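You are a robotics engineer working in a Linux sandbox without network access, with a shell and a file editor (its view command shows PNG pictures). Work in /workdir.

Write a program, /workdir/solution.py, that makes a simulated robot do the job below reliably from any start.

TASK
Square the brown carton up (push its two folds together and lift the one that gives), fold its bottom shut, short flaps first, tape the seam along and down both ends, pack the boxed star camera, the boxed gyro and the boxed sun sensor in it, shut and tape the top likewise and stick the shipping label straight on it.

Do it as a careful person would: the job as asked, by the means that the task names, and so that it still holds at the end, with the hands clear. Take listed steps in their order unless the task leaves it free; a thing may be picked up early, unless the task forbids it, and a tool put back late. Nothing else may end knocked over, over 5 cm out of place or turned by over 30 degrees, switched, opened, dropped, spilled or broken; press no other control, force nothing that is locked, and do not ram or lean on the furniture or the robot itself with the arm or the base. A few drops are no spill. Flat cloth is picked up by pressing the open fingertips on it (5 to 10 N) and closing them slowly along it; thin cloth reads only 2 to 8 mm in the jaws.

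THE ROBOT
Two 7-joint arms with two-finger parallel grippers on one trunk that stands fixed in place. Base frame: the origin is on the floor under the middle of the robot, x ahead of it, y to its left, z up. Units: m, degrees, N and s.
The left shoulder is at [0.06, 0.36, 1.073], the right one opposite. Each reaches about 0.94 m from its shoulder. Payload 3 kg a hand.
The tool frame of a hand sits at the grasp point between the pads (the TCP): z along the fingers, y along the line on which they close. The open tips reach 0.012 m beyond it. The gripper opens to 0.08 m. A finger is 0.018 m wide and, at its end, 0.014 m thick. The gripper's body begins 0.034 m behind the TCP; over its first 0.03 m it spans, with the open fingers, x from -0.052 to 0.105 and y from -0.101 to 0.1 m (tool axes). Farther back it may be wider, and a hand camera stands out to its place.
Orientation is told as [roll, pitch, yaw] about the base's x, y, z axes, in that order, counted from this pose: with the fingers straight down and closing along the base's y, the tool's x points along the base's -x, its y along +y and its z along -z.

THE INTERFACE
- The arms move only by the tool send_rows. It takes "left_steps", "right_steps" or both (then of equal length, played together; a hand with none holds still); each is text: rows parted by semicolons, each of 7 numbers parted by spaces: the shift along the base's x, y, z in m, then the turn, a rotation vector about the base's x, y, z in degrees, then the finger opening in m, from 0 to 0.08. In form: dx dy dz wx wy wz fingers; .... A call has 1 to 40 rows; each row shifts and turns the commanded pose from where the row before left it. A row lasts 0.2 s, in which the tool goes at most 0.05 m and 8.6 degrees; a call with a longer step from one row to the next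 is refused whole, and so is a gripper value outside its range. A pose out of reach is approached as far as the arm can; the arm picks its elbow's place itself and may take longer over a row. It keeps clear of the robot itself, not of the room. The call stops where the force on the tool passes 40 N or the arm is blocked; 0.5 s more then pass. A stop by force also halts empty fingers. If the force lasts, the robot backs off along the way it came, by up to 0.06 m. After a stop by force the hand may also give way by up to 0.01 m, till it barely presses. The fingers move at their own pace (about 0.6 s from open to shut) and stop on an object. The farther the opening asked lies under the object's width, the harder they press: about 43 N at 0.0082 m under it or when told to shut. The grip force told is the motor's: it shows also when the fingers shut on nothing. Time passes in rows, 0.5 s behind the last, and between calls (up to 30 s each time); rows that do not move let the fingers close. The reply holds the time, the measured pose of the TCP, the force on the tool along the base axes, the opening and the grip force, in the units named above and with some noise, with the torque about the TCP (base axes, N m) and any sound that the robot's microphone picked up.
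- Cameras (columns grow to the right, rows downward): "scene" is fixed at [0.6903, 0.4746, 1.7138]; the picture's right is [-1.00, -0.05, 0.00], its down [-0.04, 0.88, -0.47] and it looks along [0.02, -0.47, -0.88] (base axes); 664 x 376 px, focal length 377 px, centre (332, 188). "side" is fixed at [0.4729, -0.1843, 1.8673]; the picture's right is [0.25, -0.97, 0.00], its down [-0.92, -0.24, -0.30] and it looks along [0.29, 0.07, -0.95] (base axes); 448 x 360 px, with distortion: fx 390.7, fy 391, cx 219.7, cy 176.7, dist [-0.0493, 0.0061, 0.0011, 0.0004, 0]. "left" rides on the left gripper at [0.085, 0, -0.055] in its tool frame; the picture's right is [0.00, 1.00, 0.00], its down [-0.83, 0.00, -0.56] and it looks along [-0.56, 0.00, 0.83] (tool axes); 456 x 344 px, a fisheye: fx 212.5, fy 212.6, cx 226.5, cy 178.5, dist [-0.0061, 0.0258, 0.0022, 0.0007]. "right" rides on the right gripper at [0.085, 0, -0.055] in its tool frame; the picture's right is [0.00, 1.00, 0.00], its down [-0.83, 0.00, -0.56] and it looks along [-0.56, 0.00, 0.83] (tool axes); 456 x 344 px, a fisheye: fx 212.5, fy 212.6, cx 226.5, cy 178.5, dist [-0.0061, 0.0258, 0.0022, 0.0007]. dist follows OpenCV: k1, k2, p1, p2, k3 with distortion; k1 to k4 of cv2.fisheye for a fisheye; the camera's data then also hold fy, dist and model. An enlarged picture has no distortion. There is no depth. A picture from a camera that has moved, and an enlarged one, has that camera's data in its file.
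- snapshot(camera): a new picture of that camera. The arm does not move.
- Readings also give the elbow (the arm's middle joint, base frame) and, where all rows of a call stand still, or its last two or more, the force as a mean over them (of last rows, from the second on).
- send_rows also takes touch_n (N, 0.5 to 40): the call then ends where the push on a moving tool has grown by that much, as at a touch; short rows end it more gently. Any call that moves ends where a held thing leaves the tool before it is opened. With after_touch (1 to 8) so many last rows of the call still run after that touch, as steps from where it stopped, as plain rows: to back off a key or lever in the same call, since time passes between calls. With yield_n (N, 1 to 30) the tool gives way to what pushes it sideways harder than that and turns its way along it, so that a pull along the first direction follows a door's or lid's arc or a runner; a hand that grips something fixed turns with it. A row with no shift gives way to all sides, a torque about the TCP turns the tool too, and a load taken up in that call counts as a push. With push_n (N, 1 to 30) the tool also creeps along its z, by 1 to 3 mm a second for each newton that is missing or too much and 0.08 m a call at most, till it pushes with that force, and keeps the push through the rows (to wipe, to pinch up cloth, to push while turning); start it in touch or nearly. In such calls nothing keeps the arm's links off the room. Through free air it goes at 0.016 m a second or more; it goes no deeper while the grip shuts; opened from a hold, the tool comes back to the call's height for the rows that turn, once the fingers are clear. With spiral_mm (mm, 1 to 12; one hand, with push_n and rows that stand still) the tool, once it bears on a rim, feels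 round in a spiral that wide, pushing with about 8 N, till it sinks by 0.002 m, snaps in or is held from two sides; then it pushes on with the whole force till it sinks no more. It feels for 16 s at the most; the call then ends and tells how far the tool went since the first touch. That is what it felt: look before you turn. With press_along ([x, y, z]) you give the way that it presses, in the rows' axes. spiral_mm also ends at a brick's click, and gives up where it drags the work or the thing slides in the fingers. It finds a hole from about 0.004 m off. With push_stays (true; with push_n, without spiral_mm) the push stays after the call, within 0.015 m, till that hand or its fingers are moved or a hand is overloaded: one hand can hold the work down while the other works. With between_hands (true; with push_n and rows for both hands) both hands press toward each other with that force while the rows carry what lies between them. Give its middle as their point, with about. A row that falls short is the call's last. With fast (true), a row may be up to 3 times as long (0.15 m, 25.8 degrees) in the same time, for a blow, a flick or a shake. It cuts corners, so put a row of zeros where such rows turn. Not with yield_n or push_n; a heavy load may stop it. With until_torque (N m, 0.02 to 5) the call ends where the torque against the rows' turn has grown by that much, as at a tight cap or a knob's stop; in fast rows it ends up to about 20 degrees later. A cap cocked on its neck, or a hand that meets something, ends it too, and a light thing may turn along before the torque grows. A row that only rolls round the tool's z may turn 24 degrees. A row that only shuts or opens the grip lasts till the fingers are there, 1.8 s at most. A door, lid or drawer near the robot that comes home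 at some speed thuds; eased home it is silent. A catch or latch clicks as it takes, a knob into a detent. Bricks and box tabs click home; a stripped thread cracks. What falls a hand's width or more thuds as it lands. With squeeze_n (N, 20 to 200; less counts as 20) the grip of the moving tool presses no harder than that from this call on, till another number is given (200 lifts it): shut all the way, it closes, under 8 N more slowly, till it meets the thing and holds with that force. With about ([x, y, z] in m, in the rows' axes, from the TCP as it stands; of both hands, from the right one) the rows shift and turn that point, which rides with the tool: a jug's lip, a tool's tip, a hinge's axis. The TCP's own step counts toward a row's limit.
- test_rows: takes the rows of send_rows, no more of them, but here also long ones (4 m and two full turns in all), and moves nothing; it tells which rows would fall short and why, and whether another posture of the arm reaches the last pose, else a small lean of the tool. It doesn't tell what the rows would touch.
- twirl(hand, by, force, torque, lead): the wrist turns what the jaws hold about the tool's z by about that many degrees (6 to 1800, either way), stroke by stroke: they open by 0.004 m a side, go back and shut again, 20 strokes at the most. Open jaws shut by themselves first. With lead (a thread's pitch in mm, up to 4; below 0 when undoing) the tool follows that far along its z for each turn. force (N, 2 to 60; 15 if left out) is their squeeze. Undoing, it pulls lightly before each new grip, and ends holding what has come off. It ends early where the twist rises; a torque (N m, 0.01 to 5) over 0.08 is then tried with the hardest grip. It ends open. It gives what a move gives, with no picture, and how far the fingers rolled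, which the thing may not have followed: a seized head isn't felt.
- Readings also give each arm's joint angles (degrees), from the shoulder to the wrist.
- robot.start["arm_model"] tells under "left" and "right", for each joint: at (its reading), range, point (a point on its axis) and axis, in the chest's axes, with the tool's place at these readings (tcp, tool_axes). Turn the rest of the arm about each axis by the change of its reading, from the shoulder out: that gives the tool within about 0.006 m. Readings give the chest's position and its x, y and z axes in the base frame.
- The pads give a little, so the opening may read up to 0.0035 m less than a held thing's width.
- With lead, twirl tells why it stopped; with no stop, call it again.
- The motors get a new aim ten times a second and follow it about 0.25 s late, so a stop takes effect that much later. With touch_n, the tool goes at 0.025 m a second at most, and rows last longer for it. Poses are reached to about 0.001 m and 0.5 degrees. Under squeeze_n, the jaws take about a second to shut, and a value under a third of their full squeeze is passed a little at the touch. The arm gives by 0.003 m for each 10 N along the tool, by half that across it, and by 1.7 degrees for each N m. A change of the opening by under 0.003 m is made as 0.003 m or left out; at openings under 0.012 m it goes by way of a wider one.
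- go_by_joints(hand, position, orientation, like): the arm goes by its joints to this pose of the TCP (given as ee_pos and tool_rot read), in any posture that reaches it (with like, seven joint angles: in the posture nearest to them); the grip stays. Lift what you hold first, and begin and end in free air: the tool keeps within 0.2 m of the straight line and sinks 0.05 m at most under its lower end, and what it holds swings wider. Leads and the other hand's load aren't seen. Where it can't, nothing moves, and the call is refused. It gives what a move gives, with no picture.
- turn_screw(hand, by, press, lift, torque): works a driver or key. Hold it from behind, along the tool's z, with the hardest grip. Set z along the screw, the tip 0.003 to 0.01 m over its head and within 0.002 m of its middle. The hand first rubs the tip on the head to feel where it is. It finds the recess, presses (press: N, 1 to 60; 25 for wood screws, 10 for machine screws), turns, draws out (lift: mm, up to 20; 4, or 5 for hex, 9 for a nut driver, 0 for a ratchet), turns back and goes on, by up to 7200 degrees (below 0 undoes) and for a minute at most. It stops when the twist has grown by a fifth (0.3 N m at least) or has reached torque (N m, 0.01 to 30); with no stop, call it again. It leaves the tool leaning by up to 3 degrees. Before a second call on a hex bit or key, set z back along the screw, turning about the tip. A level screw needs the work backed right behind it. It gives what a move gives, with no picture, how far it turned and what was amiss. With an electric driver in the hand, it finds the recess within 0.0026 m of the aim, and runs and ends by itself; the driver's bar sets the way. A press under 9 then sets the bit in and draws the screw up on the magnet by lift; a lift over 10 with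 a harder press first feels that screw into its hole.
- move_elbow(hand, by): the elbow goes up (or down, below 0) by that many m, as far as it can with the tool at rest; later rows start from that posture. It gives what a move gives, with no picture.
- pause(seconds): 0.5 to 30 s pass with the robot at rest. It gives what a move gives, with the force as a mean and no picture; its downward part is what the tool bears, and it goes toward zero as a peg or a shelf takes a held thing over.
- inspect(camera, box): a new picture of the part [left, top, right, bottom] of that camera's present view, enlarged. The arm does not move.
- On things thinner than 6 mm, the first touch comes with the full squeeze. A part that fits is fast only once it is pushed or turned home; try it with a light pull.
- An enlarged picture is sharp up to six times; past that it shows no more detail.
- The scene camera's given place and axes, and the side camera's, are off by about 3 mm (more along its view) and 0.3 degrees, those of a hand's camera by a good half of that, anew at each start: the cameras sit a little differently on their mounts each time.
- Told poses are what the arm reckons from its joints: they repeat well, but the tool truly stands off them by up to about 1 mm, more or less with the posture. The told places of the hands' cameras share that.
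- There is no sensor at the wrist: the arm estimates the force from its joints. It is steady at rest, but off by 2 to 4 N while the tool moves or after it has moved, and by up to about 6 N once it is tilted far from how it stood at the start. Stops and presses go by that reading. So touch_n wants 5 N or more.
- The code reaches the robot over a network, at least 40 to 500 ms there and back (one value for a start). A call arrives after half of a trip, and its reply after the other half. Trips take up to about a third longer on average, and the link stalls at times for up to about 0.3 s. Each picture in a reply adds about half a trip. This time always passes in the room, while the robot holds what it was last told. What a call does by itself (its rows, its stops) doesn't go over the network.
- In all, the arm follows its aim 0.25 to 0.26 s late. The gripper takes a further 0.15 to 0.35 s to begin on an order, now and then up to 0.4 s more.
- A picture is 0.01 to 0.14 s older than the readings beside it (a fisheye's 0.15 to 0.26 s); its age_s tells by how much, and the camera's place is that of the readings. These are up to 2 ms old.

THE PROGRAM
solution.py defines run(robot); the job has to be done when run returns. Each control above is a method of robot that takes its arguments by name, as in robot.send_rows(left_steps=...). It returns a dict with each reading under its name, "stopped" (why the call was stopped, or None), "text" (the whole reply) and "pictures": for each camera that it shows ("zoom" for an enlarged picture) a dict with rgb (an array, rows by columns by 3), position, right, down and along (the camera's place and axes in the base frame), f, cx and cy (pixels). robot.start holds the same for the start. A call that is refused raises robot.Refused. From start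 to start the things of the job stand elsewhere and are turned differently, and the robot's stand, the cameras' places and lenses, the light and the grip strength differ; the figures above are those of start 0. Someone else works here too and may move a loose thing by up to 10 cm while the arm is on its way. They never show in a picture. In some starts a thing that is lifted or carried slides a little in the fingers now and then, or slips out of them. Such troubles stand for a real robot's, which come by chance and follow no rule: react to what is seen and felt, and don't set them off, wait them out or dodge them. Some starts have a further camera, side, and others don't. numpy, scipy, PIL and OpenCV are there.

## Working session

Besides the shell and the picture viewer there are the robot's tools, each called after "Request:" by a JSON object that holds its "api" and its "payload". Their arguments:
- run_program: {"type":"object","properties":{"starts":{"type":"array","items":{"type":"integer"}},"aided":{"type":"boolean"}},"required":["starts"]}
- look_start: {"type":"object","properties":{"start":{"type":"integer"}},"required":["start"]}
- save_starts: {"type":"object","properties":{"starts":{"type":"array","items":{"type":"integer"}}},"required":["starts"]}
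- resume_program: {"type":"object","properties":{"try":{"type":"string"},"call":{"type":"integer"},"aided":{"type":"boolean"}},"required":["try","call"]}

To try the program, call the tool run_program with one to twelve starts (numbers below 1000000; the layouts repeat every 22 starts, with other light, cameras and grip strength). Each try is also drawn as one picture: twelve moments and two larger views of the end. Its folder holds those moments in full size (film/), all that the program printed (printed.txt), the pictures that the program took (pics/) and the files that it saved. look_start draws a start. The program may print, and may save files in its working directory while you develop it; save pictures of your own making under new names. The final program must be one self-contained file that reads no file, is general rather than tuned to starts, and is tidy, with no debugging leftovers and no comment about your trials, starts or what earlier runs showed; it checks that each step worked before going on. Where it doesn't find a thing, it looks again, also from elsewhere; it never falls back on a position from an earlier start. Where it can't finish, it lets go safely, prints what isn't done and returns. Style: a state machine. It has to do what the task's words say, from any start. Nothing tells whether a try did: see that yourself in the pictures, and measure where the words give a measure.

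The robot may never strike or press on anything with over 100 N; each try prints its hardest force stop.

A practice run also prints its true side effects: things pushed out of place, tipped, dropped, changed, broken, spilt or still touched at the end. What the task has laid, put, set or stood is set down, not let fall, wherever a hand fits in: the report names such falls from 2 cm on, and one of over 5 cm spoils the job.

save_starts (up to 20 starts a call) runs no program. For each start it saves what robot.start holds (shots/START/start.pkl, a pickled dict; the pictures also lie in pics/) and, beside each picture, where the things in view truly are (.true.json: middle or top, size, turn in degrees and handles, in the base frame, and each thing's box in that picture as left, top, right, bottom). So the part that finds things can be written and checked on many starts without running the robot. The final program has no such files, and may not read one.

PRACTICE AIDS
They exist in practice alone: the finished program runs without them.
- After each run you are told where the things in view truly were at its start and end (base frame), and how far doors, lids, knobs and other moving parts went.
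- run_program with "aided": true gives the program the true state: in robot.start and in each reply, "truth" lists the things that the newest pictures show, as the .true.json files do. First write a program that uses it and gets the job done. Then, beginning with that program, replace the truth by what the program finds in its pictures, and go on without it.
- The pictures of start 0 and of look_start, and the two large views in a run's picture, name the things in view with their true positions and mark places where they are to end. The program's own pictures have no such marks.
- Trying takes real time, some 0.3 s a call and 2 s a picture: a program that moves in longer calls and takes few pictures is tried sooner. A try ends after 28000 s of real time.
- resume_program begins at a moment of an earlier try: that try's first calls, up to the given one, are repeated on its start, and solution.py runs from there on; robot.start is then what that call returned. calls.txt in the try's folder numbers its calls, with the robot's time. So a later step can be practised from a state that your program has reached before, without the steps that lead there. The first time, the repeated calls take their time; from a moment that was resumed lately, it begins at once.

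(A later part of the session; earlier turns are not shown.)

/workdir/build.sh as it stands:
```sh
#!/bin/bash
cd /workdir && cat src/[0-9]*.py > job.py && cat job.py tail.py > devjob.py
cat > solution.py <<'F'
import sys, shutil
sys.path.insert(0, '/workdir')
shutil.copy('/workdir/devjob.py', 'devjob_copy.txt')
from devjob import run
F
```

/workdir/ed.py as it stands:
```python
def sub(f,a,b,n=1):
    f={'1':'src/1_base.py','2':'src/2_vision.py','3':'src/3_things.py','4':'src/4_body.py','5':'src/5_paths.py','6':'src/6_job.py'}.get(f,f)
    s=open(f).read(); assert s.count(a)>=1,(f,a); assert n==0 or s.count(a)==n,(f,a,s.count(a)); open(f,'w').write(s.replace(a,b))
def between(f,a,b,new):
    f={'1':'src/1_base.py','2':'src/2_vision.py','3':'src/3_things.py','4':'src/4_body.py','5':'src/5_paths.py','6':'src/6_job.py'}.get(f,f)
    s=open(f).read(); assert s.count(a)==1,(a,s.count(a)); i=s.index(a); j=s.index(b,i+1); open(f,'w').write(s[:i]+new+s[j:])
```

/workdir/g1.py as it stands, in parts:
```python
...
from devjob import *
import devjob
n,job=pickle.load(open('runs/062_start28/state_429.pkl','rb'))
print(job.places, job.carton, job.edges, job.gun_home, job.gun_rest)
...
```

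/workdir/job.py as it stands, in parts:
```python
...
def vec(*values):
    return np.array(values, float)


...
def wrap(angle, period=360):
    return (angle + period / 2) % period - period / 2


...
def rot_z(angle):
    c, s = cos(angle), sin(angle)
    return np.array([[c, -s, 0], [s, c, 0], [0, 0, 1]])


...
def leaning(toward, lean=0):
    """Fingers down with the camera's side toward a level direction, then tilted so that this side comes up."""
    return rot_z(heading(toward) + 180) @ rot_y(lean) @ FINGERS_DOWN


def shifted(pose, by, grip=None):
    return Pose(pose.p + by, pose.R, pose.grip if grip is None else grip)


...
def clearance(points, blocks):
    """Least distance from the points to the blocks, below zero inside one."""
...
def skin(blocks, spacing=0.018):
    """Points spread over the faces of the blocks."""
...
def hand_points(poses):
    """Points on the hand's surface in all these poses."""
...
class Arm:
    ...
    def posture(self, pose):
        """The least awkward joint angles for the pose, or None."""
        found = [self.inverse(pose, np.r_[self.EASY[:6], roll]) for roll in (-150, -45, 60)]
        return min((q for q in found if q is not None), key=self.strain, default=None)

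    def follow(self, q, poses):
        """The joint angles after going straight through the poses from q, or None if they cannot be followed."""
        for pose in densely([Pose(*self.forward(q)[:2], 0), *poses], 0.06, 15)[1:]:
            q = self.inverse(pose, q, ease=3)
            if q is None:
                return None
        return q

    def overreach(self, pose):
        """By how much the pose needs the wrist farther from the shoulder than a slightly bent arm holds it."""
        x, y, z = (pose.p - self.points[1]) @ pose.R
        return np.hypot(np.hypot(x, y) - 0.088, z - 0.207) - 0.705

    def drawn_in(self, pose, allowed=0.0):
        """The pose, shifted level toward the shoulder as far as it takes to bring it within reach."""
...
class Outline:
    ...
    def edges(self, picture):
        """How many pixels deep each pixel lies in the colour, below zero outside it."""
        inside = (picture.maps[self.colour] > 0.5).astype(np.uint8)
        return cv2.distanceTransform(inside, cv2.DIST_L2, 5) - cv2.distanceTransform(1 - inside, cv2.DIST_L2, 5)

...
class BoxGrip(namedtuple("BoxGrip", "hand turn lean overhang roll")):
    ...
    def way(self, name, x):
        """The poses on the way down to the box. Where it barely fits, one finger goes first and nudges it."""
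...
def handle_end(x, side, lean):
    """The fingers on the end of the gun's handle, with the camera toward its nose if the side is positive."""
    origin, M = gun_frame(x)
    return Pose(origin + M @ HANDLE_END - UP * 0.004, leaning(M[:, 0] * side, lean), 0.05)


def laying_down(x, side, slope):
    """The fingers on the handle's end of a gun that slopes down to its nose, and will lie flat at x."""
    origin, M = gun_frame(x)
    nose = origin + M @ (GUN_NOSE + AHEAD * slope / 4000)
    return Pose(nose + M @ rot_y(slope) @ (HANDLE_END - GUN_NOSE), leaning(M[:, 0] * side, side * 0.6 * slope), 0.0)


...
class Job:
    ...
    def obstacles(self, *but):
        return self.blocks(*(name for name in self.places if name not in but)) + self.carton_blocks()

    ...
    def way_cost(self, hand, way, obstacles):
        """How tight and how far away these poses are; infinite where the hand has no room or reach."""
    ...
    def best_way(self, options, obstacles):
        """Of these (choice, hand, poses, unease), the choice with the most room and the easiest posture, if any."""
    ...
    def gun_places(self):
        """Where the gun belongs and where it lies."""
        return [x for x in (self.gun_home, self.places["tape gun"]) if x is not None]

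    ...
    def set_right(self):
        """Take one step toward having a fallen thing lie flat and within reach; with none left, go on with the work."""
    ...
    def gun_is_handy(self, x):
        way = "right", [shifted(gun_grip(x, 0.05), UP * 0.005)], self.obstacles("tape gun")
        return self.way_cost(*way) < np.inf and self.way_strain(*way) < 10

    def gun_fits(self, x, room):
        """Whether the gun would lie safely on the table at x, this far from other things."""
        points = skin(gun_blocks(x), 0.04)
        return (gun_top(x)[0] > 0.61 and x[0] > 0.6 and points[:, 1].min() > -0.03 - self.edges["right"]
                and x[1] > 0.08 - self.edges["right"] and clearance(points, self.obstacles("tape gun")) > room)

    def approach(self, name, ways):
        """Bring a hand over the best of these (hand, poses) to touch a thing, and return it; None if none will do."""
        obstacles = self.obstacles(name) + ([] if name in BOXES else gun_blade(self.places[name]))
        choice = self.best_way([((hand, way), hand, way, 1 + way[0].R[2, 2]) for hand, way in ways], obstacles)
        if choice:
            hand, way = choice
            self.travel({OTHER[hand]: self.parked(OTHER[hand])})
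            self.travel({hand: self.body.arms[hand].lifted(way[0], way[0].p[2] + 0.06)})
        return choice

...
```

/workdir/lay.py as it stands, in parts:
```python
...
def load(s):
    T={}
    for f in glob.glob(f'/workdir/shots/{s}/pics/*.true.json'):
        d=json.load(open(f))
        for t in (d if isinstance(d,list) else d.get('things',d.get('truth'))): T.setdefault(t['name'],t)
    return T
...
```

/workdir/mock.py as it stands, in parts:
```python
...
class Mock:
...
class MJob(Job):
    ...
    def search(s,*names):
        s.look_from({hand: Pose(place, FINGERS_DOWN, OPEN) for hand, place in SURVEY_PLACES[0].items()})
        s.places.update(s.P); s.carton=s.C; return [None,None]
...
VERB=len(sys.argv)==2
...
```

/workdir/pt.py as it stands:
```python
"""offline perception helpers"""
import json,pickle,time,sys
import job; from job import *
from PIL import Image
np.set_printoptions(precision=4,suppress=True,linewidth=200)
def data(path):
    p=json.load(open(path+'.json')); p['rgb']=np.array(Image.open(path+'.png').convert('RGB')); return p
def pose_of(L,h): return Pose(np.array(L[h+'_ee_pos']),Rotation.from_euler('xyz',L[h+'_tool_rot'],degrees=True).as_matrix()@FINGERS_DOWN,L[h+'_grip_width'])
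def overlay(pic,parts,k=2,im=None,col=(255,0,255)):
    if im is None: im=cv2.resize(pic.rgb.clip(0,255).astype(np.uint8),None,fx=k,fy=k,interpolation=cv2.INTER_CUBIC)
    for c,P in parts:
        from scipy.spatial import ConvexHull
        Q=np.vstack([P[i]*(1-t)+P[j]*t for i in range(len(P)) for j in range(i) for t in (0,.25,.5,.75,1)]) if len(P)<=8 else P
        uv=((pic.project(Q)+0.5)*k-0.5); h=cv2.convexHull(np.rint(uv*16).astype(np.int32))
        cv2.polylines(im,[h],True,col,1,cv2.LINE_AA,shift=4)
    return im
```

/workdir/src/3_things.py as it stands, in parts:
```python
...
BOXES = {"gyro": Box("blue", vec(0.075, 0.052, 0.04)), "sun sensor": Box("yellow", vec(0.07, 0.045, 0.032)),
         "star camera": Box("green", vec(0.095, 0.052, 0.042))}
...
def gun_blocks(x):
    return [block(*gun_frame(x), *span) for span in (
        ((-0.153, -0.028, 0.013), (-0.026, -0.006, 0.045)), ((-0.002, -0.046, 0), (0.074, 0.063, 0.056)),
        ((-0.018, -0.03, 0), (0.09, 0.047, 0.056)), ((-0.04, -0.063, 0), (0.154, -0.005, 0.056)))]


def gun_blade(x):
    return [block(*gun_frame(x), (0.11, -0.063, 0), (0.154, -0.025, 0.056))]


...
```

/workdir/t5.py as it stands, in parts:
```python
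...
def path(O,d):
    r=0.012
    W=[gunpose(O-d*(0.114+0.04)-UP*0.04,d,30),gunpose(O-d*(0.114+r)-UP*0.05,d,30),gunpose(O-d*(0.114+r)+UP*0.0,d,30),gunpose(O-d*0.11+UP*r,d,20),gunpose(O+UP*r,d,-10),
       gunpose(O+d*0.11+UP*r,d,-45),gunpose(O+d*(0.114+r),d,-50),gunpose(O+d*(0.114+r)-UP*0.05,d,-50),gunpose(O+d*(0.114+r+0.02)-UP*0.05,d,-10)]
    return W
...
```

```bash
cd /workdir && ls -t *.py *.sh | head -30; cat mall.sh; wc -l mock.py; cat mock.py
```

```text
g1.py
solution.py
devjob.py
job.py
cfg.py
exp1.py
tail.py
t69.py
t68.py
t67.py
tl.sh
t66.py
t65.py
t64.py
t63.py
t62.py
t61.py
q1.py
q.sh
t60.py
t58.py
mock.py
t57.py
t56.py
t55.py
lp.py
t54.py
t53.py
t52.py
t51.py
./build.sh; (python3 mock.py 0 1 2 3 4 5 6 7 8 9 10 > m1.txt 2>&1 &  python3 mock.py 11 12 13 14 15 16 17 18 19 20 21 > m2.txt 2>&1; wait); cat m1.txt m2.txt | cut -c1-330
80 mock.py
"""kinematic mock: runs the job with ideal perception, to find bugs and reach problems"""
from pt import *
from q1 import truth_places
import traceback
class Refused(Exception): pass
class Mock:
    Refused=Refused
    def __init__(s,n):
        s.start=pickle.load(open(f'shots/{n}/start.pkl','rb')); s.arm={h:Arm(s.start,h) for h in HANDS}
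        s.q={h:np.array(s.start[h+'_joint angles'],float) for h in HANDS}; s.pose={h:pose_of(s.start,h) for h in HANDS}
        s.t=0; s.calls=0; s.joint=0; s.pics=0; s.job=None; s.worst={}; s.wq={}; s.minroom={}
    def reply(s,stopped=None):
        r=dict(stopped=stopped,text='',t=s.t); s.calls+=1
        for h in HANDS:
            p=s.pose[h]; r[h+'_ee_pos']=list(p.p); r[h+'_tool_rot']=list(Rotation.from_matrix(p.R@FINGERS_DOWN).as_euler('xyz',degrees=True))
            r[h+'_grip_width']=p.grip; r[h+'_joint angles']=list(s.q[h]); r[h+'_force']=[0,15*SIDE[h],0]
        return r
    def send_rows(s,touch_n=None,**k):
        n=0
        for h in HANDS:
            if h+'_steps' not in k: continue
            rows=[list(map(float,r.split())) for r in k[h+'_steps'].split(';')]; n=len(rows); assert n<=40
            P=[]
            for r in rows:
                assert np.linalg.norm(r[:3])<=0.05 and np.linalg.norm(r[3:6])<=8.6 and 0<=r[6]<=0.08,r
                p=s.pose[h]; s.pose[h]=Pose(p.p+r[:3],Rotation.from_rotvec(r[3:6],degrees=True).as_matrix()@p.R,r[6]); P.append(s.pose[h])
                q=s.arm[h].inverse(s.pose[h],s.q[h],ease=1)
                if q is None: print('   !! short',s.job.state,h,s.pose[h].p,s.q[h].round()); q=s.arm[h].posture(s.pose[h]); q=s.q[h] if q is None else q
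                s.q[h]=q; key=(s.job.state,h); st=s.arm[h].strain(q)
                if st>s.worst.get(key,0): s.worst[key]=st; s.wq[key]=q.round().astype(int).tolist()
            j=s.job; B=j.blocks(*[n for n in j.places if not(np.linalg.norm(j.places[n][:2]-s.pose[h].p[:2])<0.06)])
            c=clearance(j.body.swept(h,P[::2]),B)
            if VERB and c<0.005 and j.state!='take_label': print('   close',j.state,h,round(c,3),P[0].p,P[-1].p,[n for n in j.places if clearance(j.body.swept(h,P[::2]),j.blocks(n))<0.005])
            s.minroom[j.state]=min(s.minroom.get(j.state,1),c)
        s.t+=n*0.2+0.9
        if touch_n and touch_n<10:
            return s.reply('the force changed by as much as was asked')
        return s.reply()
    def pause(s,seconds): s.t+=seconds; return s.reply()
    def go_by_joints(s,hand,position,orientation,like):
        p=Pose(np.array(position),Rotation.from_euler('xyz',orientation,degrees=True).as_matrix()@FINGERS_DOWN,s.pose[hand].grip)
        q=s.arm[hand].inverse(p,like,ease=0)
        if q is None: raise Refused('joints')
        path=np.array([s.arm[hand].forward(a)[0] for a in np.linspace(s.q[hand],q,20)]); d=path[-1]-path[0]; u=((path-path[0])@d/(d@d+1e-9)).clip(0,1)
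        dev=np.linalg.norm(path-path[0]-np.outer(u,d),axis=1).max(); sink=min(path[0,2],path[-1,2])-path[:,2].min()
        if dev>0.15 or sink>0.035: print('   joints?',s.job.state,hand,s.q[hand].round(),'->',q.round(),round(dev,3),round(sink,3),'low',path[:,2].min().round(3))
        if VERB: print('   joints',s.job.state,hand,s.q[hand].round(),'->',q.round())
        s.q[hand]=q; s.pose[hand]=p; s.t+=4; s.joint+=1; return s.reply()
class MJob(Job):
    def gun_slip(s): s.body.robot.pics+=1; return np.zeros(3)
    def search(s,*names):
        s.look_from({hand: Pose(place, FINGERS_DOWN, OPEN) for hand, place in SURVEY_PLACES[0].items()})
        s.places.update(s.P); s.carton=s.C; return [None,None]
    def still_there(s,n,p): return True
    def fit_carton(s,p,form,x,wide=False): return x
    def see_packed(s,n,p): return None
    def take(s,name,hand,way,pose,width):
        b=s.body; op=b.pose; b.pose=lambda h: op(h)._replace(grip=width); Job.take(s,name,hand,way,pose,width); del b.pose
        s.log.append(f'{name[:4]}:{hand[0]}{round(np.degrees(np.arcsin(pose.R[2,0])))}'+('L' if width>0.072 else '')+('R' if abs(way[-1].R[2,1])>0.1 else ''))
    def put_on_table(s,x,pose): s.log.append('(%.2f %.2f %d)'%tuple(x[:3])); Job.put_on_table(s,x,pose)
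    def label_slip(s): return np.zeros(3)
    def check_laid(s): s.see_carton(("labelled", np.r_[s.carton[:8], LABEL_PLACE])); return "press_label"
def look(s,*h): s.robot.pics+=len(h); return [None]*len(h)
job.Outline=lambda *a: None
job.lies_at=lambda *a: True
EDGE={0:(.54,.66),5:(.54,.66),14:(.54,.66),19:(.54,.66),4:(.59,.61),17:(.44,.76)}
job.table_reach=lambda p,side,h: EDGE.get(n,(.64,.56))[0 if side>0 else 1]
job.fit=lambda p,shape,g,*a: Fit(np.array(g[0],float),1,1)
job.taped_shares=lambda *a: [1,1,1]
Body.look=look
VERB=len(sys.argv)==2
LEAF={0:(1.077,-.098,-11),1:(1.03,-.025,6),2:(1.01,.065,-16),3:(1.009,.11,-5),4:(1.038,.091,-11),5:(1.026,.047,-17),6:(1.087,.038,-2),7:(1.044,.109,0),8:(1.069,-.045,1),9:(1.003,-.006,-5),10:(1.091,.058,4),11:(1.09,.04,-1),12:(1.03,.08,-2),16:(1.066,-.049,-10),18:(1.057,.053,-8),20:(1.1,.027,-8),21:(1.096,-.034,1)}
for n in map(int,sys.argv[1:]):
    r=Mock(n); j=MJob(r); r.job=j; j.P=truth_places(n); j.C=j.P.pop('lying'); j.log=[]
    j.P['tape gun']=j.P.pop('gun'); j.P['label feeder']=j.P.pop('feeder'); j.P['leaflet']=vec(*LEAF.get(n,(1.1,0,0)))
    t0=time.time()
    while j.state!='done':
        st=j.state; t1=time.time(); j.step()
        if VERB: print(st,round(r.t),'cpu',round(time.time()-t1,1),{h[0]:(round(float(r.worst.get((st,h),0)),1),r.wq.get((st,h)) if r.worst.get((st,h),0)>4 else '') for h in HANDS},round(r.minroom.get(st,1),3))
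    print(n,'last',st,'y',round(j.work_y,2),round(j.tape_y,2),round(j.upend_y,2),'t',round(r.t),'cpu',round(time.time()-t0),' '.join(j.log),{k:round(v*1000) for k,v in r.minroom.items() if v<0.008})
```

```bash
cd /workdir && for f in runs/0[3-6]*/log.txt; do grep -A60 "held thing left" $f | grep -m1 "find_fallen tape" | sed "s|.*truth:|$f|" ; done; for f in runs/0[2-6]*/log.txt; do grep -H "held thing left" $f | grep -v TEXT | cut -c1-60; done; cat pt.py | head -20
```

```text
runs/062_start28/log.txt red tape gun [0.822, -0.193, 0.767] y-15.0 t176
runs/048_start2/log.txt:tape: stopped in row 4 (right hand):
runs/048_start2/log.txt:recover: stopped in row 8 (left hand
runs/048_start2/log.txt:pack: stopped in row 4 (left hand): 
runs/051_start17/log.txt:make_room: stopped in row 4 (right 
runs/051_start17/log.txt:tape: stopped (right hand): the hel
runs/051_start2/log.txt:pack: stopped in row 1 (right hand):
runs/051_start2/log.txt:put_gun_back: stopped in row 18 (rig
runs/054_start21/log.txt:tape: stopped (right hand): the hel
runs/054_start5/log.txt:pack: stopped in row 4 (right hand):
runs/054_start6/log.txt:tape: stopped in row 4 (right hand):
runs/056_start21/log.txt:pack: stopped in row 10 (left hand)
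runs/062_start28/log.txt:tape: stopped in row 14 (right hand
runs/062_start28/log.txt:set_right: stopped in row 15 (right
runs/062_start28/log.txt:recover: stopped in row 11 (right h
"""offline perception helpers"""
import json,pickle,time,sys
import job; from job import *
from PIL import Image
np.set_printoptions(precision=4,suppress=True,linewidth=200)
def data(path):
    p=json.load(open(path+'.json')); p['rgb']=np.array(Image.open(path+'.png').convert('RGB')); return p
def pose_of(L,h): return Pose(np.array(L[h+'_ee_pos']),Rotation.from_euler('xyz',L[h+'_tool_rot'],degrees=True).as_matrix()@FINGERS_DOWN,L[h+'_grip_width'])
def overlay(pic,parts,k=2,im=None,col=(255,0,255)):
    if im is None: im=cv2.resize(pic.rgb.clip(0,255).astype(np.uint8),None,fx=k,fy=k,interpolation=cv2.INTER_CUBIC)
    for c,P in parts:
        from scipy.spatial import ConvexHull
        Q=np.vstack([P[i]*(1-t)+P[j]*t for i in range(len(P)) for j in range(i) for t in (0,.25,.5,.75,1)]) if len(P)<=8 else P
        uv=((pic.project(Q)+0.5)*k-0.5); h=cv2.convexHull(np.rint(uv*16).astype(np.int32))
        cv2.polylines(im,[h],True,col,1,cv2.LINE_AA,shift=4)
    return im
```

```bash
cd /workdir && for r in 048_start2 051_start17 051_start2 054_start21 054_start6 058_start6 060_start6 061_start6; do echo $r; grep -B3 -A25 "held thing left" runs/$r/log.txt | grep "held thing left\|red tape gun\|send | R" | sed 's/q\[[^]]*\]//g; s/fits.*truth//' | cut -c1-150 | grep -B1 "TEXT\|red tape" | head -8; done; grep -l "flip_gun" runs/*/log.txt; ls runs/06[2]*/state_* | wc -l
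```

```text
048_start2
 [169 299s] take:1253 send | R [ 0.7668 -0.3249 0.7948] F[-1 0 -4] g0.0218 
 TEXT stopped in row 4 (right hand): the held thing left the tool; the commanded pose is now the measured one
--
 [173 306s] free_hands:1789 send | R [ 0.7713 -0.3148 0.8371] F[-1 -3 2] g0.0148 
    find tape gun: [ 0.8007 -0.2954 -6.    ] : red tape gun [0.801, -0.299, 0.769] y-7.0 t0
 [182 320s] travel:1174 send | R [ 0.7815 -0.3084 0.9293] F[-2 -2 2] g0.0499 
    find tape gun: [ 0.8019 -0.2961 -6.    ] : red tape gun [0.801, -0.299, 0.769] y-7.0 t0
--
051_start17
 [12 22s] travel:1245 send | R [ 0.9131 -0.1451 0.9432] F[1 0 1] g0.0125 
 TEXT stopped in row 4 (right hand): the held thing left the tool; the commanded pose is now the measured one
--
 [18 32s] free_hands:1868 send | R [ 0.9122 -0.1459 1.031 ] F[ 1 -1 -1] g0.0149 
 TEXT heard: thud / stopped (right hand): the held thing left the tool; the commanded pose is now the measured one
--
 [157 308s] look_from:1249 send | R [ 0.7205 -0.2505 1.1795] F[ 1 0 -2] g0.0149 
    find tape gun: None : red tape gun [0.809, -0.288, 0.767] y-168.0 t176
051_start2
 [250 481s] travel:1245 send | R [ 0.6543 -0.4483 0.8131] F[-1 -2 0] g0.0 
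 TEXT stopped in row 1 (right hand): the held thing left the tool; the commanded pose is now the measured one
--
 [253 486s] free_hands:1868 send | R [ 0.6544 -0.4484 0.8134] F[-1 -1 0] g0.0148 
    find tape gun: [ 0.8003 -0.3134  1.2188] : red tape gun [0.8, -0.316, 0.769] y1.0 t0
--
 [345 679s] travel:1245 send | R [ 0.7286 -0.2788 0.8102] F[-2 -2 1] g0.0 
 TEXT heard: thud / stopped in row 18 (right hand): the held thing left the tool; the commanded pose is now the measured one
054_start21
 [93 188s] travel:1279 send | R [ 0.7865 -0.2334 1.1596] F[ 1 -2 -6] g0.0218 
 TEXT stopped (right hand): the held thing left the tool; the commanded pose is now the measured one
--
 [102 204s] look_from:1283 send | R [ 0.7198 -0.2506 1.1834] F[ 0 0 -2] g0.015 
    find tape gun: None : red tape gun [0.903, -0.265, 0.789] y159.0 t90
054_start6
 [98 196s] travel:1279 send | R [ 0.7964 -0.2278 1.1593] F[-1 -3 -1] g0.0 
 TEXT heard: thud / stopped in row 4 (right hand): the held thing left the tool; the commanded pose is now the measured one
058_start6
060_start6
061_start6
runs/062_start28/log.txt
330
```

```bash
cd /workdir && cat > mc.py <<'E'
"""Monte Carlo of the fallen gun's recovery plan"""
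import sys,glob,re,io,contextlib
args=sys.argv[1:]; sys.argv=['x']
exec(open('mock.py').read().split('VERB=len')[0]); VERB=False
import types; sys.modules['devjob']=job
def states(state):
    out=[]
    for f in sorted(glob.glob('runs/062*/log.txt')+glob.glob('runs/056*/log.txt')):
        seen=set()
        for m in re.finditer(r'STATE %s call (\d+)'%state,open(f).read()):
            p=f[:-7]+f'state_{m[1]}.pkl'; j=pickle.load(open(p,'rb'))[1]
            if j.form not in seen and not j.fallen: out.append(p); seen.add(j.form)
    return out
S=states('tape')
def trial(seed,verbose=False,x=None,path=None):
    rng=np.random.default_rng(seed); path=path or S[rng.integers(len(S))]; n=int(re.search(r'start(\d+)',path)[1])%22
    real=pickle.load(open(path,'rb'))[1]; r=Mock(n); j=MJob(r); r.job=j; body=j.body; j.__dict__.update(real.__dict__); j.body=body; j.log=[]
    j.gun_home=j.gun_places()[0]
    while x is None:
        x=vec(rng.normal(0.8,0.07),rng.normal(-0.28,0.08),rng.uniform(-180,180),rng.choice(4,p=(.35,.3,.2,.15)))
        pts=skin(gun_blocks(x))
        if clearance(pts,j.obstacles('tape gun'))<0.002 or x[0]<0.6 or x[1]<0.05-j.edges['right']: x=None
    x0=x.copy(); j.places['tape gun']=x; j.fallen={'tape gun'}; j.interrupted='tape'; j.state='set_right'
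    j.examine=lambda name: j.places[name]; steps=[]; out=io.StringIO()
    with contextlib.redirect_stdout(out):
        try:
            for i in range(8):
                j.set_right(); steps.append(j.places['tape gun'].round(2).tolist())
                if not j.fallen: break
            res='ok' if not j.fallen else 'loop'
        except (Trouble,Refused) as e: res=str(e)
    if 'short' in out.getvalue(): res+=' SHORT'
    if verbose: print(out.getvalue())
    return res,path[5:],x0.round(3).tolist(),steps,j
if __name__=='__main__' and args:
    C=Counter()
    for seed in range(int(args[0]),int(args[1])):
        t=time.time(); res,path,x0,steps,j=trial(seed); C[res,x0[3]]+=1
        if res!='ok': print(seed,res,path,j.form,x0,steps[:-1] if res=='loop' else steps,round(time.time()-t),flush=True)
    print(sorted(C.items()))
E
python3 - <<'E'
import sys; sys.path.insert(0,'/workdir')
from ed import *
sub('6','''        obstacles = self.obstacles(name) + ([] if name in BOXES else gun_blade(self.places[name]))
        choice = self.best_way([((hand, way), hand, way, 1 + way[0].R[2, 2]) for hand, way in ways], obstacles)
''','''        blade = [] if name in BOXES else gun_blade(self.places[name])
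        choice = self.best_way([((hand, way), hand, way, 1 + way[0].R[2, 2]) for hand, way in ways
                                if clearance(hand_points(way[:1]), blade) > 0.005], self.obstacles(name))
''')
E
./build.sh; nproc; time (python3 mc.py 0 50 > m1.txt 2>&1 & python3 mc.py 50 100 > m2.txt 2>&1; wait); cat m1.txt m2.txt | cut -c1-260
```

```text
2
Traceback (most recent call last):
  File "/workdir/mc.py", line 14, in <module>
    S=states('tape')
  File "/workdir/mc.py", line 11, in states
    p=f[:-7]+f'state_{m[1]}.pkl'; j=pickle.load(open(p,'rb'))[1]
                                    ~~~~~~~~~~~^^^^^^^^^^^^^^
_pickle.UnpicklingError: NEWOBJ class argument must be a type, not function
Traceback (most recent call last):
  File "/workdir/mc.py", line 14, in <module>
    S=states('tape')
  File "/workdir/mc.py", line 11, in states
    p=f[:-7]+f'state_{m[1]}.pkl'; j=pickle.load(open(p,'rb'))[1]
                                    ~~~~~~~~~~~^^^^^^^^^^^^^^
_pickle.UnpicklingError: NEWOBJ class argument must be a type, not function
real	0m0.729s
user	0m1.108s
sys	0m0.136s
```

```bash
cd /workdir && python3 - <<'E'
s=open('mc.py').read()
s=s.replace("import types; sys.modules['devjob']=job\n","import devjob\n")
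open('mc.py','w').write(s)
E
time (python3 mc.py 0 50 > m1.txt 2>&1 & python3 mc.py 50 100 > m2.txt 2>&1; wait); cat m1.txt m2.txt | cut -c1-260
```

```text
2 loop 062_start28/state_281.pkl top [0.763, -0.313, -146.91, 1.0] [[0.73, -0.34, -146.91, 1.0], [0.7, -0.37, -146.91, 1.0], [0.67, -0.4, -146.91, 1.0], [0.7, -0.43, -146.91, 1.0], [0.67, -0.4, -146.91, 1.0], [0.7, -0.43, -146.91, 1.0], [0.67, -0.4, -146.91, 1
10 the fingers missed the tape gun 062_start18/state_277.pkl top [0.749, -0.343, -126.258, 1.0] [] 0
14 the fingers missed the tape gun 056_start12/state_94.pkl bottom [0.731, -0.406, 129.643, 1.0] [] 0
15 the fingers missed the tape gun 062_start9/state_107.pkl bottom [0.763, -0.238, -55.672, 1.0] [[0.79, -0.3, -55.67, 1.0]] 2
22 the fingers missed the tape gun 062_start18/state_277.pkl top [0.716, -0.384, 55.149, 1.0] [] 0
24 the fingers missed the tape gun 056_start21/state_318.pkl top [0.824, -0.373, 2.304, 1.0] [] 0
28 loop 062_start16/state_291.pkl top [0.865, -0.281, 162.317, 1.0] [[0.71, -0.28, 162.32, 1.0], [0.68, -0.31, 162.32, 1.0], [0.65, -0.34, 162.32, 1.0], [0.68, -0.37, 162.32, 1.0], [0.65, -0.4, 162.32, 1.0], [0.68, -0.43, 162.32, 1.0], [0.65, -0.46, 162.32, 1.
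32 there is no room to draw the tape gun nearer 062_start7/state_82.pkl bottom [0.853, -0.282, -63.743, 2.0] [[0.88, -0.22, -63.74, 2.0]] 1
33 there is no room to draw the tape gun nearer 062_start7/state_82.pkl bottom [0.761, -0.233, -88.47, 1.0] [[0.82, -0.32, -88.47, 1.0]] 2
34 loop 056_start1/state_241.pkl top [0.785, -0.275, 143.9, 1.0] [[0.76, -0.31, 143.9, 1.0], [0.73, -0.34, 143.9, 1.0], [0.7, -0.37, 143.9, 1.0], [0.67, -0.4, 143.9, 1.0], [0.64, -0.43, 143.9, 1.0], [0.67, -0.46, 143.9, 1.0], [0.64, -0.43, 143.9, 1.0]] 13
39 the fingers missed the tape gun 062_start9/state_282.pkl top [0.821, -0.265, -69.701, 1.0] [] 0
43 loop 062_start1/state_68.pkl bottom [0.847, -0.327, 122.117, 1.0] [[0.79, -0.27, 122.12, 1.0], [0.7, -0.24, 122.12, 1.0], [0.64, -0.24, 122.12, 1.0], [0.7, -0.24, 122.12, 1.0], [0.64, -0.24, 122.12, 1.0], [0.7, -0.24, 122.12, 1.0], [0.64, -0.24, 122.12, 1.0
45 loop 062_start7/state_317.pkl top [0.756, -0.269, 112.209, 1.0] [[0.73, -0.3, 112.21, 1.0], [0.7, -0.33, 112.21, 1.0], [0.67, -0.36, 112.21, 1.0], [0.64, -0.39, 112.21, 1.0], [0.67, -0.42, 112.21, 1.0], [0.64, -0.39, 112.21, 1.0], [0.67, -0.42, 112.21, 1.0]
47 there is no room to draw the tape gun nearer 056_start10/state_93.pkl bottom [0.807, -0.432, -142.659, 3.0] [] 1
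49 loop 056_start1/state_241.pkl top [0.808, -0.327, 178.472, 1.0] [[0.72, -0.33, 178.47, 1.0], [0.69, -0.36, 178.47, 1.0], [0.66, -0.39, 178.47, 1.0], [0.69, -0.42, 178.47, 1.0], [0.66, -0.45, 178.47, 1.0], [0.69, -0.42, 178.47, 1.0], [0.66, -0.45, 178.47, 1.
[(('loop', 1.0), 6), (('ok', 0.0), 14), (('ok', 2.0), 12), (('ok', 3.0), 9), (('the fingers missed the tape gun', 1.0), 6), (('there is no room to draw the tape gun nearer', 1.0), 1), (('there is no room to draw the tape gun nearer', 2.0), 1), (('there is no r
52 the fingers missed the tape gun 062_start9/state_282.pkl top [0.817, -0.285, -177.7, 1.0] [[0.73, -0.29, -177.7, 1.0]] 1
55 the fingers missed the tape gun 062_start9/state_107.pkl bottom [0.771, -0.243, 169.646, 1.0] [] 0
58 there is no room to draw the tape gun nearer 062_start1/state_68.pkl bottom [0.784, -0.221, -130.147, 1.0] [[0.66, -0.31, -130.15, 1.0]] 3
60 loop 056_start12/state_94.pkl bottom [0.775, -0.215, 176.577, 3.0] [[0.74, -0.25, 176.58, 3.0], [0.71, -0.28, 176.58, 3.0], [0.68, -0.25, 176.58, 3.0], [0.65, -0.28, 176.58, 3.0], [0.68, -0.25, 176.58, 3.0], [0.65, -0.28, 176.58, 3.0], [0.68, -0.25, 176.58,
61 the fingers missed the tape gun 056_start4/state_81.pkl bottom [0.825, -0.325, 75.296, 1.0] [] 0
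66 the fingers missed the tape gun 062_start9/state_107.pkl bottom [0.762, -0.319, 44.731, 1.0] [] 0
67 the fingers missed the tape gun 062_start18/state_277.pkl top [0.801, -0.289, -72.993, 1.0] [[0.83, -0.32, -72.99, 1.0]] 2
68 the fingers missed the tape gun 056_start6/state_89.pkl bottom [0.856, -0.277, 9.377, 1.0] [] 0
74 the fingers missed the tape gun 056_start12/state_269.pkl top [0.814, -0.221, 60.912, 1.0] [] 0
77 loop 056_start1/state_241.pkl top [0.79, -0.308, -147.311, 1.0] [[0.73, -0.31, -147.31, 1.0], [0.7, -0.34, -147.31, 1.0], [0.67, -0.37, -147.31, 1.0], [0.7, -0.4, -147.31, 1.0], [0.67, -0.43, -147.31, 1.0], [0.7, -0.4, -147.31, 1.0], [0.67, -0.43, -147.31, 
78 the fingers missed the tape gun 062_start18/state_88.pkl bottom [0.828, -0.311, 121.366, 1.0] [] 0
80 the fingers missed the tape gun 062_start7/state_317.pkl top [0.771, -0.326, 34.095, 1.0] [] 0
82 the fingers missed the tape gun 062_start18/state_88.pkl bottom [0.872, -0.191, 172.852, 1.0] [[0.72, -0.25, 172.85, 1.0]] 2
86 the fingers missed the tape gun 062_start9/state_107.pkl bottom [0.782, -0.226, -45.884, 1.0] [[0.78, -0.32, -45.88, 1.0]] 1
89 loop 062_start7/state_82.pkl bottom [0.781, -0.194, -172.922, 1.0] [[0.72, -0.25, -172.92, 1.0], [0.69, -0.28, -172.92, 1.0], [0.66, -0.31, -172.92, 1.0], [0.69, -0.28, -172.92, 1.0], [0.66, -0.31, -172.92, 1.0], [0.69, -0.28, -172.92, 1.0], [0.66, -0.31, -
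91 loop 062_start18/state_88.pkl bottom [0.851, -0.385, -74.691, 2.0] [[0.82, -0.35, -74.69, 2.0], [0.85, -0.38, -74.69, 2.0], [0.82, -0.35, -74.69, 2.0], [0.85, -0.38, -74.69, 2.0], [0.82, -0.35, -74.69, 2.0], [0.85, -0.38, -74.69, 2.0], [0.82, -0.35, -74.69,
96 the fingers missed the tape gun 062_start28/state_281.pkl top [0.9, -0.346, -3.673, 1.0] [] 0
99 the fingers missed the tape gun 062_start9/state_107.pkl bottom [0.767, -0.276, 169.987, 1.0] [] 0
[(('loop', 1.0), 2), (('loop', 2.0), 1), (('loop', 3.0), 1), (('ok', 0.0), 18), (('ok', 2.0), 8), (('ok', 3.0), 6), (('the fingers missed the tape gun', 1.0), 13), (('there is no room to draw the tape gun nearer', 1.0), 1)]
real	1m49.476s
user	2m49.132s
sys	0m0.158s
```

```bash
cd /workdir && ls runs/062_start28 | grep -v state_ ; cat > g2.py <<'E'
import sys
seeds=list(map(int,sys.argv[1:])); sys.argv=['x']
from mc import *
for seed in seeds:
    res,path,x0,steps,j=trial(seed); print(seed,res,path,x0,j.gun_rest,j.edges,{k:v.round(2).tolist() for k,v in j.places.items() if k in BOXES and v[1]<0})
    x=j.places['tape gun']; print(' final',x)
    arm,others=j.body.arms['right'],j.obstacles('tape gun'); obstacles=others+gun_blocks(x)[1:]
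    for side in (-1,1):
        lean=j.best_way([(lean, "right", [handle_end(x, side, lean)], abs(lean) / 20) for lean in range(-30, 31, 10)], obstacles)
        print('  side',side,'lean',lean,[round(j.way_cost('right',[handle_end(x,side,l)],obstacles),1) for l in range(-30,31,10)])
        if lean is None: continue
        grip=handle_end(x,side,lean)
        hanging = arm.drawn_in(Pose(grip.p + UP * 0.33, leaning(rot_z(x[2])[:, 0] * side), 0.0), -0.01)
        spots = [vec(a, b, turn, FLAT) for a in np.arange(0.64, 0.81, 0.04) for b in np.arange(-0.6, -0.2, 0.04) for turn in range(-180, 180, 30) if abs(wrap(turn - x[2] - 180)) < 100]
        spots.sort(key=lambda spot: np.linalg.norm(spot[:2] - j.gun_rest[:2]) + abs(spot[2]) / 500)
        print('   fits',sum(j.gun_fits(s,0.03) for s in spots), 'q',arm.posture(grip).round())
        for spot in itertools.islice((s for s in spots if j.gun_fits(s, 0.03) and j.gun_is_handy(s)), 4):
            down = [laying_down(spot, -side, slope) for slope in range(75, -1, -15)]
            way = [hanging, Pose(down[0].p + UP * 0.05, leaning(rot_z(spot[2])[:, 0] * -side), 0.0), shifted(down[0], UP * 0.05), *down]
            column = np.vstack([np.linspace(way[0].p, way[1].p, 8) - UP * below for below in (0.1, 0.15, 0.2)])
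            print('    ',spot,round(clearance(column, others),3),np.round([arm.overreach(w) for w in way],3),[arm.follow(arm.posture(grip), way[:k]) is not None for k in (1,2,3,9)])
E
python3 g2.py 2 28 34 43 45 49 89 33
```

```text
calls.txt
devjob_copy.txt
film
film.png
log.txt
pics
printed.txt
solution.py
2 loop 062_start28/state_281.pkl [0.763, -0.313, -146.91, 1.0] [ 0.8   -0.461  0.     0.   ] {'left': 0.6320000000000002, 'right': 0.5560000000000002} {}
 final [   0.7034   -0.433  -146.9103    1.    ]
  side -1 lean 0 [inf, inf, inf, 0, 0.6, 1.1, 1.4]
   fits 164 q [ -23.   71.   37.   62.  -42.   59. -198.]
     [ 0.8  -0.44  0.    0.  ] 0.26 [-0.     0.102 -0.039 -0.043 -0.101 -0.147 -0.177 -0.186 -0.168] [True, False, False, False]
     [ 0.76 -0.44  0.    0.  ] 0.26 [-0.     0.064 -0.078 -0.083 -0.14  -0.186 -0.217 -0.225 -0.207] [True, False, False, False]
     [ 0.8 -0.4  0.   0. ] 0.26 [-0.     0.099 -0.043 -0.047 -0.105 -0.151 -0.182 -0.191 -0.173] [True, False, False, False]
     [ 0.76 -0.4   0.    0.  ] 0.26 [-0.     0.061 -0.082 -0.087 -0.145 -0.191 -0.222 -0.231 -0.212] [True, False, False, False]
  side 1 lean 0 [inf, inf, inf, 0, inf, inf, inf]
   fits 164 q [ -1.  64.  -0.  63.   0.  53. -34.]
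     [ 0.8  -0.44  0.    0.  ] 0.26 [-0.     0.102 -0.039 -0.043 -0.101 -0.147 -0.177 -0.186 -0.168] [True, False, False, False]
     [ 0.76 -0.44  0.    0.  ] 0.26 [-0.     0.064 -0.078 -0.083 -0.14  -0.186 -0.217 -0.225 -0.207] [True, False, False, False]
     [ 0.8 -0.4  0.   0. ] 0.26 [-0.     0.099 -0.043 -0.047 -0.105 -0.151 -0.182 -0.191 -0.173] [True, False, False, False]
     [ 0.76 -0.4   0.    0.  ] 0.26 [-0.     0.061 -0.082 -0.087 -0.145 -0.191 -0.222 -0.231 -0.212] [True, False, False, False]
28 loop 062_start16/state_291.pkl [0.865, -0.281, 162.317, 1.0] [ 0.8015 -0.3347  1.125   0.    ] {'left': 0.6280000000000002, 'right': 0.5520000000000002} {}
 final [  0.685   -0.4309 162.3166   1.    ]
  side -1 lean 0 [inf, inf, inf, 0, 0.6, 1.1, 1.4]
   fits 131 q [ -14.   62.    6.   67.   -7.   51. -169.]
     [ 0.8  -0.32  0.    0.  ] 0.112 [-0.007  0.097 -0.044 -0.049 -0.107 -0.154 -0.184 -0.193 -0.176] [True, False, False, False]
     [ 0.8  -0.36  0.    0.  ] 0.145 [-0.007  0.097 -0.045 -0.049 -0.107 -0.154 -0.185 -0.194 -0.176] [True, False, False, False]
     [ 0.76 -0.32  0.    0.  ] 0.138 [-0.007  0.059 -0.084 -0.089 -0.147 -0.194 -0.224 -0.233 -0.215] [True, False, False, False]
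     [ 0.76 -0.36  0.    0.  ] 0.166 [-0.007  0.059 -0.084 -0.089 -0.147 -0.194 -0.225 -0.233 -0.215] [True, False, False, False]
  side 1 lean 0 [inf, inf, inf, 0, inf, inf, inf]
   fits 131 q [-7. 62. -4. 67.  5. 51.  6.]
     [ 0.8  -0.32  0.    0.  ] 0.112 [-0.007  0.097 -0.044 -0.049 -0.107 -0.154 -0.184 -0.193 -0.176] [True, False, False, False]
     [ 0.8  -0.36  0.    0.  ] 0.145 [-0.007  0.097 -0.045 -0.049 -0.107 -0.154 -0.185 -0.194 -0.176] [True, False, False, False]
     [ 0.76 -0.32  0.    0.  ] 0.138 [-0.007  0.059 -0.084 -0.089 -0.147 -0.194 -0.224 -0.233 -0.215] [True, False, False, False]
     [ 0.76 -0.36  0.    0.  ] 0.166 [-0.007  0.059 -0.084 -0.089 -0.147 -0.194 -0.225 -0.233 -0.215] [True, False, False, False]
34 loop 056_start1/state_241.pkl [0.785, -0.275, 143.9, 1.0] [ 0.8   -0.321  0.     0.   ] {'left': 0.6360000000000002, 'right': 0.5560000000000002} {}
 final [  0.6654  -0.4553 143.8999   1.    ]
  side -1 lean 0 [inf, inf, 0.6, 0, 0.6, 1.1, 1.4]
   fits 171 q [ -16.   56.    2.   79.   -2.   45. -158.]
     [ 0.8  -0.32  0.    0.  ] 0.138 [-0.027  0.097 -0.044 -0.049 -0.107 -0.154 -0.184 -0.193 -0.176] [True, False, False, False]
     [ 0.8  -0.36  0.    0.  ] 0.169 [-0.027  0.097 -0.045 -0.049 -0.107 -0.154 -0.185 -0.194 -0.176] [True, False, False, False]
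     [ 0.76 -0.32  0.    0.  ] 0.162 [-0.027  0.059 -0.084 -0.089 -0.147 -0.194 -0.224 -0.233 -0.215] [True, False, False, False]
     [ 0.8  -0.28  0.    0.  ] 0.114 [-0.027  0.099 -0.042 -0.046 -0.104 -0.151 -0.182 -0.19  -0.173] [True, False, False, False]
  side 1 lean 0 [inf, inf, inf, 0, 0.6, inf, inf]
   fits 171 q [-12.  56.  -4.  79.   5.  45.  19.]
     [ 0.8  -0.32  0.    0.  ] 0.138 [-0.027  0.097 -0.044 -0.049 -0.107 -0.154 -0.184 -0.193 -0.176] [True, False, False, False]
     [ 0.8  -0.36  0.    0.  ] 0.169 [-0.027  0.097 -0.045 -0.049 -0.107 -0.154 -0.185 -0.194 -0.176] [True, False, False, False]
     [ 0.76 -0.32  0.    0.  ] 0.162 [-0.027  0.059 -0.084 -0.089 -0.147 -0.194 -0.224 -0.233 -0.215] [True, False, False, False]
     [ 0.8  -0.28  0.    0.  ] 0.114 [-0.027  0.099 -0.042 -0.046 -0.104 -0.151 -0.182 -0.19  -0.173] [True, False, False, False]
43 loop 062_start1/state_68.pkl [0.847, -0.327, 122.117, 1.0] [ 0.8   -0.321  0.     0.   ] {'left': 0.6360000000000002, 'right': 0.5560000000000002} {'star camera': [0.73, -0.48, 136.88, 0.0, 0.74]}
 final [  0.6975  -0.2368 122.1165   1.    ]
  side -1 lean 0 [3.5, 1.7, 0.6, 0, 0.6, 1.1, 1.4]
   fits 70 q [  -1.   50.    1.   90.   -2.   40. -121.]
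     [ 0.8  -0.32  0.    0.  ] 0.138 [-0.058  0.097 -0.044 -0.049 -0.107 -0.154 -0.184 -0.193 -0.176] [True, False, False, False]
     [ 0.8  -0.36  0.    0.  ] 0.139 [-0.058  0.097 -0.045 -0.049 -0.107 -0.154 -0.185 -0.194 -0.176] [True, False, False, False]
     [ 0.76 -0.32  0.    0.  ] 0.139 [-0.058  0.059 -0.084 -0.089 -0.147 -0.194 -0.224 -0.233 -0.215] [True, False, False, False]
     [ 0.8  -0.28  0.    0.  ] 0.114 [-0.058  0.099 -0.042 -0.046 -0.104 -0.151 -0.182 -0.19  -0.173] [True, False, False, False]
  side 1 lean 0 [inf, inf, inf, 0, 0.6, 1.7, 3.5]
   fits 70 q [ 3. 50. -3. 90.  4. 40. 56.]
     [ 0.8  -0.32  0.    0.  ] 0.138 [-0.058  0.097 -0.044 -0.049 -0.107 -0.154 -0.184 -0.193 -0.176] [True, False, False, False]
     [ 0.8  -0.36  0.    0.  ] 0.139 [-0.058  0.097 -0.045 -0.049 -0.107 -0.154 -0.185 -0.194 -0.176] [True, False, False, False]
     [ 0.76 -0.32  0.    0.  ] 0.139 [-0.058  0.059 -0.084 -0.089 -0.147 -0.194 -0.224 -0.233 -0.215] [True, False, False, False]
     [ 0.8  -0.28  0.    0.  ] 0.114 [-0.058  0.099 -0.042 -0.046 -0.104 -0.151 -0.182 -0.19  -0.173] [True, False, False, False]
45 loop 062_start7/state_317.pkl [0.756, -0.269, 112.209, 1.0] [ 0.8   -0.321  0.     0.   ] {'left': 0.6280000000000002, 'right': 0.5560000000000002} {}
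 final [  0.6364  -0.3892 112.2094   1.    ]
  side -1 lean 0 [1.4, 1.1, 0.6, 0, 0.6, 1.1, 1.4]
   fits 174 q [ -12.   42.   -3.  107.    4.   32. -129.]
     [ 0.8  -0.32  0.    0.  ] 0.253 [-0.116  0.098 -0.044 -0.049 -0.107 -0.154 -0.184 -0.193 -0.175] [True, False, False, False]
     [ 0.8  -0.36  0.    0.  ] 0.291 [-0.116  0.097 -0.045 -0.049 -0.107 -0.154 -0.185 -0.193 -0.176] [True, False, False, False]
     [ 0.76 -0.32  0.    0.  ] 0.253 [-0.116  0.059 -0.084 -0.089 -0.147 -0.194 -0.224 -0.233 -0.215] [True, False, False, False]
     [ 0.8  -0.28  0.    0.  ] 0.216 [-0.116  0.099 -0.042 -0.046 -0.104 -0.151 -0.181 -0.19  -0.173] [True, False, False, False]
  side 1 lean 0 [inf, inf, inf, 0, 0.6, 1.1, 1.4]
   fits 174 q [ -8.  42.  -7. 107.   9.  32.  48.]
     [ 0.8  -0.32  0.    0.  ] 0.253 [-0.116  0.098 -0.044 -0.049 -0.107 -0.154 -0.184 -0.193 -0.175] [True, False, False, False]
     [ 0.8  -0.36  0.    0.  ] 0.291 [-0.116  0.097 -0.045 -0.049 -0.107 -0.154 -0.185 -0.193 -0.176] [True, False, False, False]
     [ 0.76 -0.32  0.    0.  ] 0.253 [-0.116  0.059 -0.084 -0.089 -0.147 -0.194 -0.224 -0.233 -0.215] [True, False, False, False]
     [ 0.8  -0.28  0.    0.  ] 0.216 [-0.116  0.099 -0.042 -0.046 -0.104 -0.151 -0.181 -0.19  -0.173] [True, False, False, False]
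49 loop 056_start1/state_241.pkl [0.808, -0.327, 178.472, 1.0] [ 0.8   -0.321  0.     0.   ] {'left': 0.6360000000000002, 'right': 0.5560000000000002} {}
 final [  0.6876  -0.417  178.4716   1.    ]
  side -1 lean 0 [inf, inf, inf, 0, 0.6, 1.1, 1.4]
   fits 163 q [ -13.   65.   12.   63.  -14.   53. -178.]
     [ 0.8  -0.32  0.    0.  ] 0.138 [-0.     0.097 -0.044 -0.049 -0.107 -0.154 -0.184 -0.193 -0.176] [True, False, False, False]
     [ 0.8  -0.36  0.    0.  ] 0.169 [-0.     0.097 -0.045 -0.049 -0.107 -0.154 -0.185 -0.194 -0.176] [True, False, False, False]
     [ 0.76 -0.32  0.    0.  ] 0.162 [-0.     0.059 -0.084 -0.089 -0.147 -0.194 -0.224 -0.233 -0.215] [True, False, False, False]
     [ 0.8  -0.28  0.    0.  ] 0.114 [-0.     0.099 -0.042 -0.046 -0.104 -0.151 -0.182 -0.19  -0.173] [True, False, False, False]
  side 1 lean 0 [inf, inf, inf, 0, inf, inf, inf]
   fits 163 q [-4. 64. -2. 64.  3. 53. -5.]
     [ 0.8  -0.32  0.    0.  ] 0.138 [-0.     0.097 -0.044 -0.049 -0.107 -0.154 -0.184 -0.193 -0.176] [True, False, False, False]
     [ 0.8  -0.36  0.    0.  ] 0.169 [-0.     0.097 -0.045 -0.049 -0.107 -0.154 -0.185 -0.194 -0.176] [True, False, False, False]
     [ 0.76 -0.32  0.    0.  ] 0.162 [-0.     0.059 -0.084 -0.089 -0.147 -0.194 -0.224 -0.233 -0.215] [True, False, False, False]
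     [ 0.8  -0.28  0.    0.  ] 0.114 [-0.     0.099 -0.042 -0.046 -0.104 -0.151 -0.182 -0.19  -0.173] [True, False, False, False]
89 loop 062_start7/state_82.pkl [0.781, -0.194, -172.922, 1.0] [ 0.8   -0.321  0.     0.   ] {'left': 0.6280000000000002, 'right': 0.5560000000000002} {'star camera': [0.72, -0.48, 58.12, 0.0, 0.74]}
 final [   0.6908   -0.284  -172.922     1.    ]
  side -1 lean 0 [inf, inf, inf, 0.2, 0.6, 1.1, 1.4]
   fits 51 q [  -2.   66.   12.   61.  -14.   54. -176.]
     [ 0.8  -0.32  0.    0.  ] 0.169 [-0.004  0.098 -0.044 -0.049 -0.107 -0.154 -0.184 -0.193 -0.175] [True, False, False, False]
     [ 0.76 -0.32  0.    0.  ] 0.169 [-0.004  0.059 -0.084 -0.089 -0.147 -0.194 -0.224 -0.233 -0.215] [True, False, False, False]
     [ 0.8  -0.28  0.    0.  ] 0.169 [-0.004  0.099 -0.042 -0.046 -0.104 -0.151 -0.181 -0.19  -0.173] [True, False, False, False]
     [ 0.76 -0.28  0.    0.  ] 0.169 [-0.004  0.061 -0.082 -0.086 -0.144 -0.191 -0.221 -0.23  -0.212] [True, False, False, False]
  side 1 lean 0 [inf, inf, inf, 0.2, inf, inf, inf]
   fits 51 q [ 6. 65.  0. 61. -0. 54. -1.]
     [ 0.8  -0.32  0.    0.  ] 0.169 [-0.004  0.098 -0.044 -0.049 -0.107 -0.154 -0.184 -0.193 -0.175] [True, False, False, False]
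     [ 0.76 -0.32  0.    0.  ] 0.169 [-0.004  0.059 -0.084 -0.089 -0.147 -0.194 -0.224 -0.233 -0.215] [True, False, False, False]
     [ 0.8  -0.28  0.    0.  ] 0.169 [-0.004  0.099 -0.042 -0.046 -0.104 -0.151 -0.181 -0.19  -0.173] [True, False, False, False]
     [ 0.76 -0.28  0.    0.  ] 0.169 [-0.004  0.061 -0.082 -0.086 -0.144 -0.191 -0.221 -0.23  -0.212] [True, False, False, False]
33 there is no room to draw the tape gun nearer 062_start7/state_82.pkl [0.761, -0.233, -88.47, 1.0] [ 0.8   -0.321  0.     0.   ] {'left': 0.6280000000000002, 'right': 0.5560000000000002} {'star camera': [0.72, -0.48, 58.12, 0.0, 0.74]}
 final [  0.8206  -0.3229 -88.4702   1.    ]
  side -1 lean 10 [inf, inf, inf, inf, 2.3, 2.6, 2.8]
   fits 60 q [13. 72. -6. 49. 18. 59. 91.]
     [ 0.8  -0.32  0.    0.  ] 0.092 [-0.003  0.098 -0.044 -0.049 -0.107 -0.154 -0.184 -0.193 -0.175] [True, False, False, False]
     [ 0.76 -0.32  0.    0.  ] 0.092 [-0.003  0.059 -0.084 -0.089 -0.147 -0.194 -0.224 -0.233 -0.215] [True, False, False, False]
     [ 0.8  -0.28  0.    0.  ] 0.092 [-0.003  0.099 -0.042 -0.046 -0.104 -0.151 -0.181 -0.19  -0.173] [True, False, False, False]
     [ 0.76 -0.28  0.    0.  ] 0.092 [-0.003  0.061 -0.082 -0.086 -0.144 -0.191 -0.221 -0.23  -0.212] [True, False, False, False]
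  side 1 lean None [inf, inf, inf, inf, inf, inf, inf]
```

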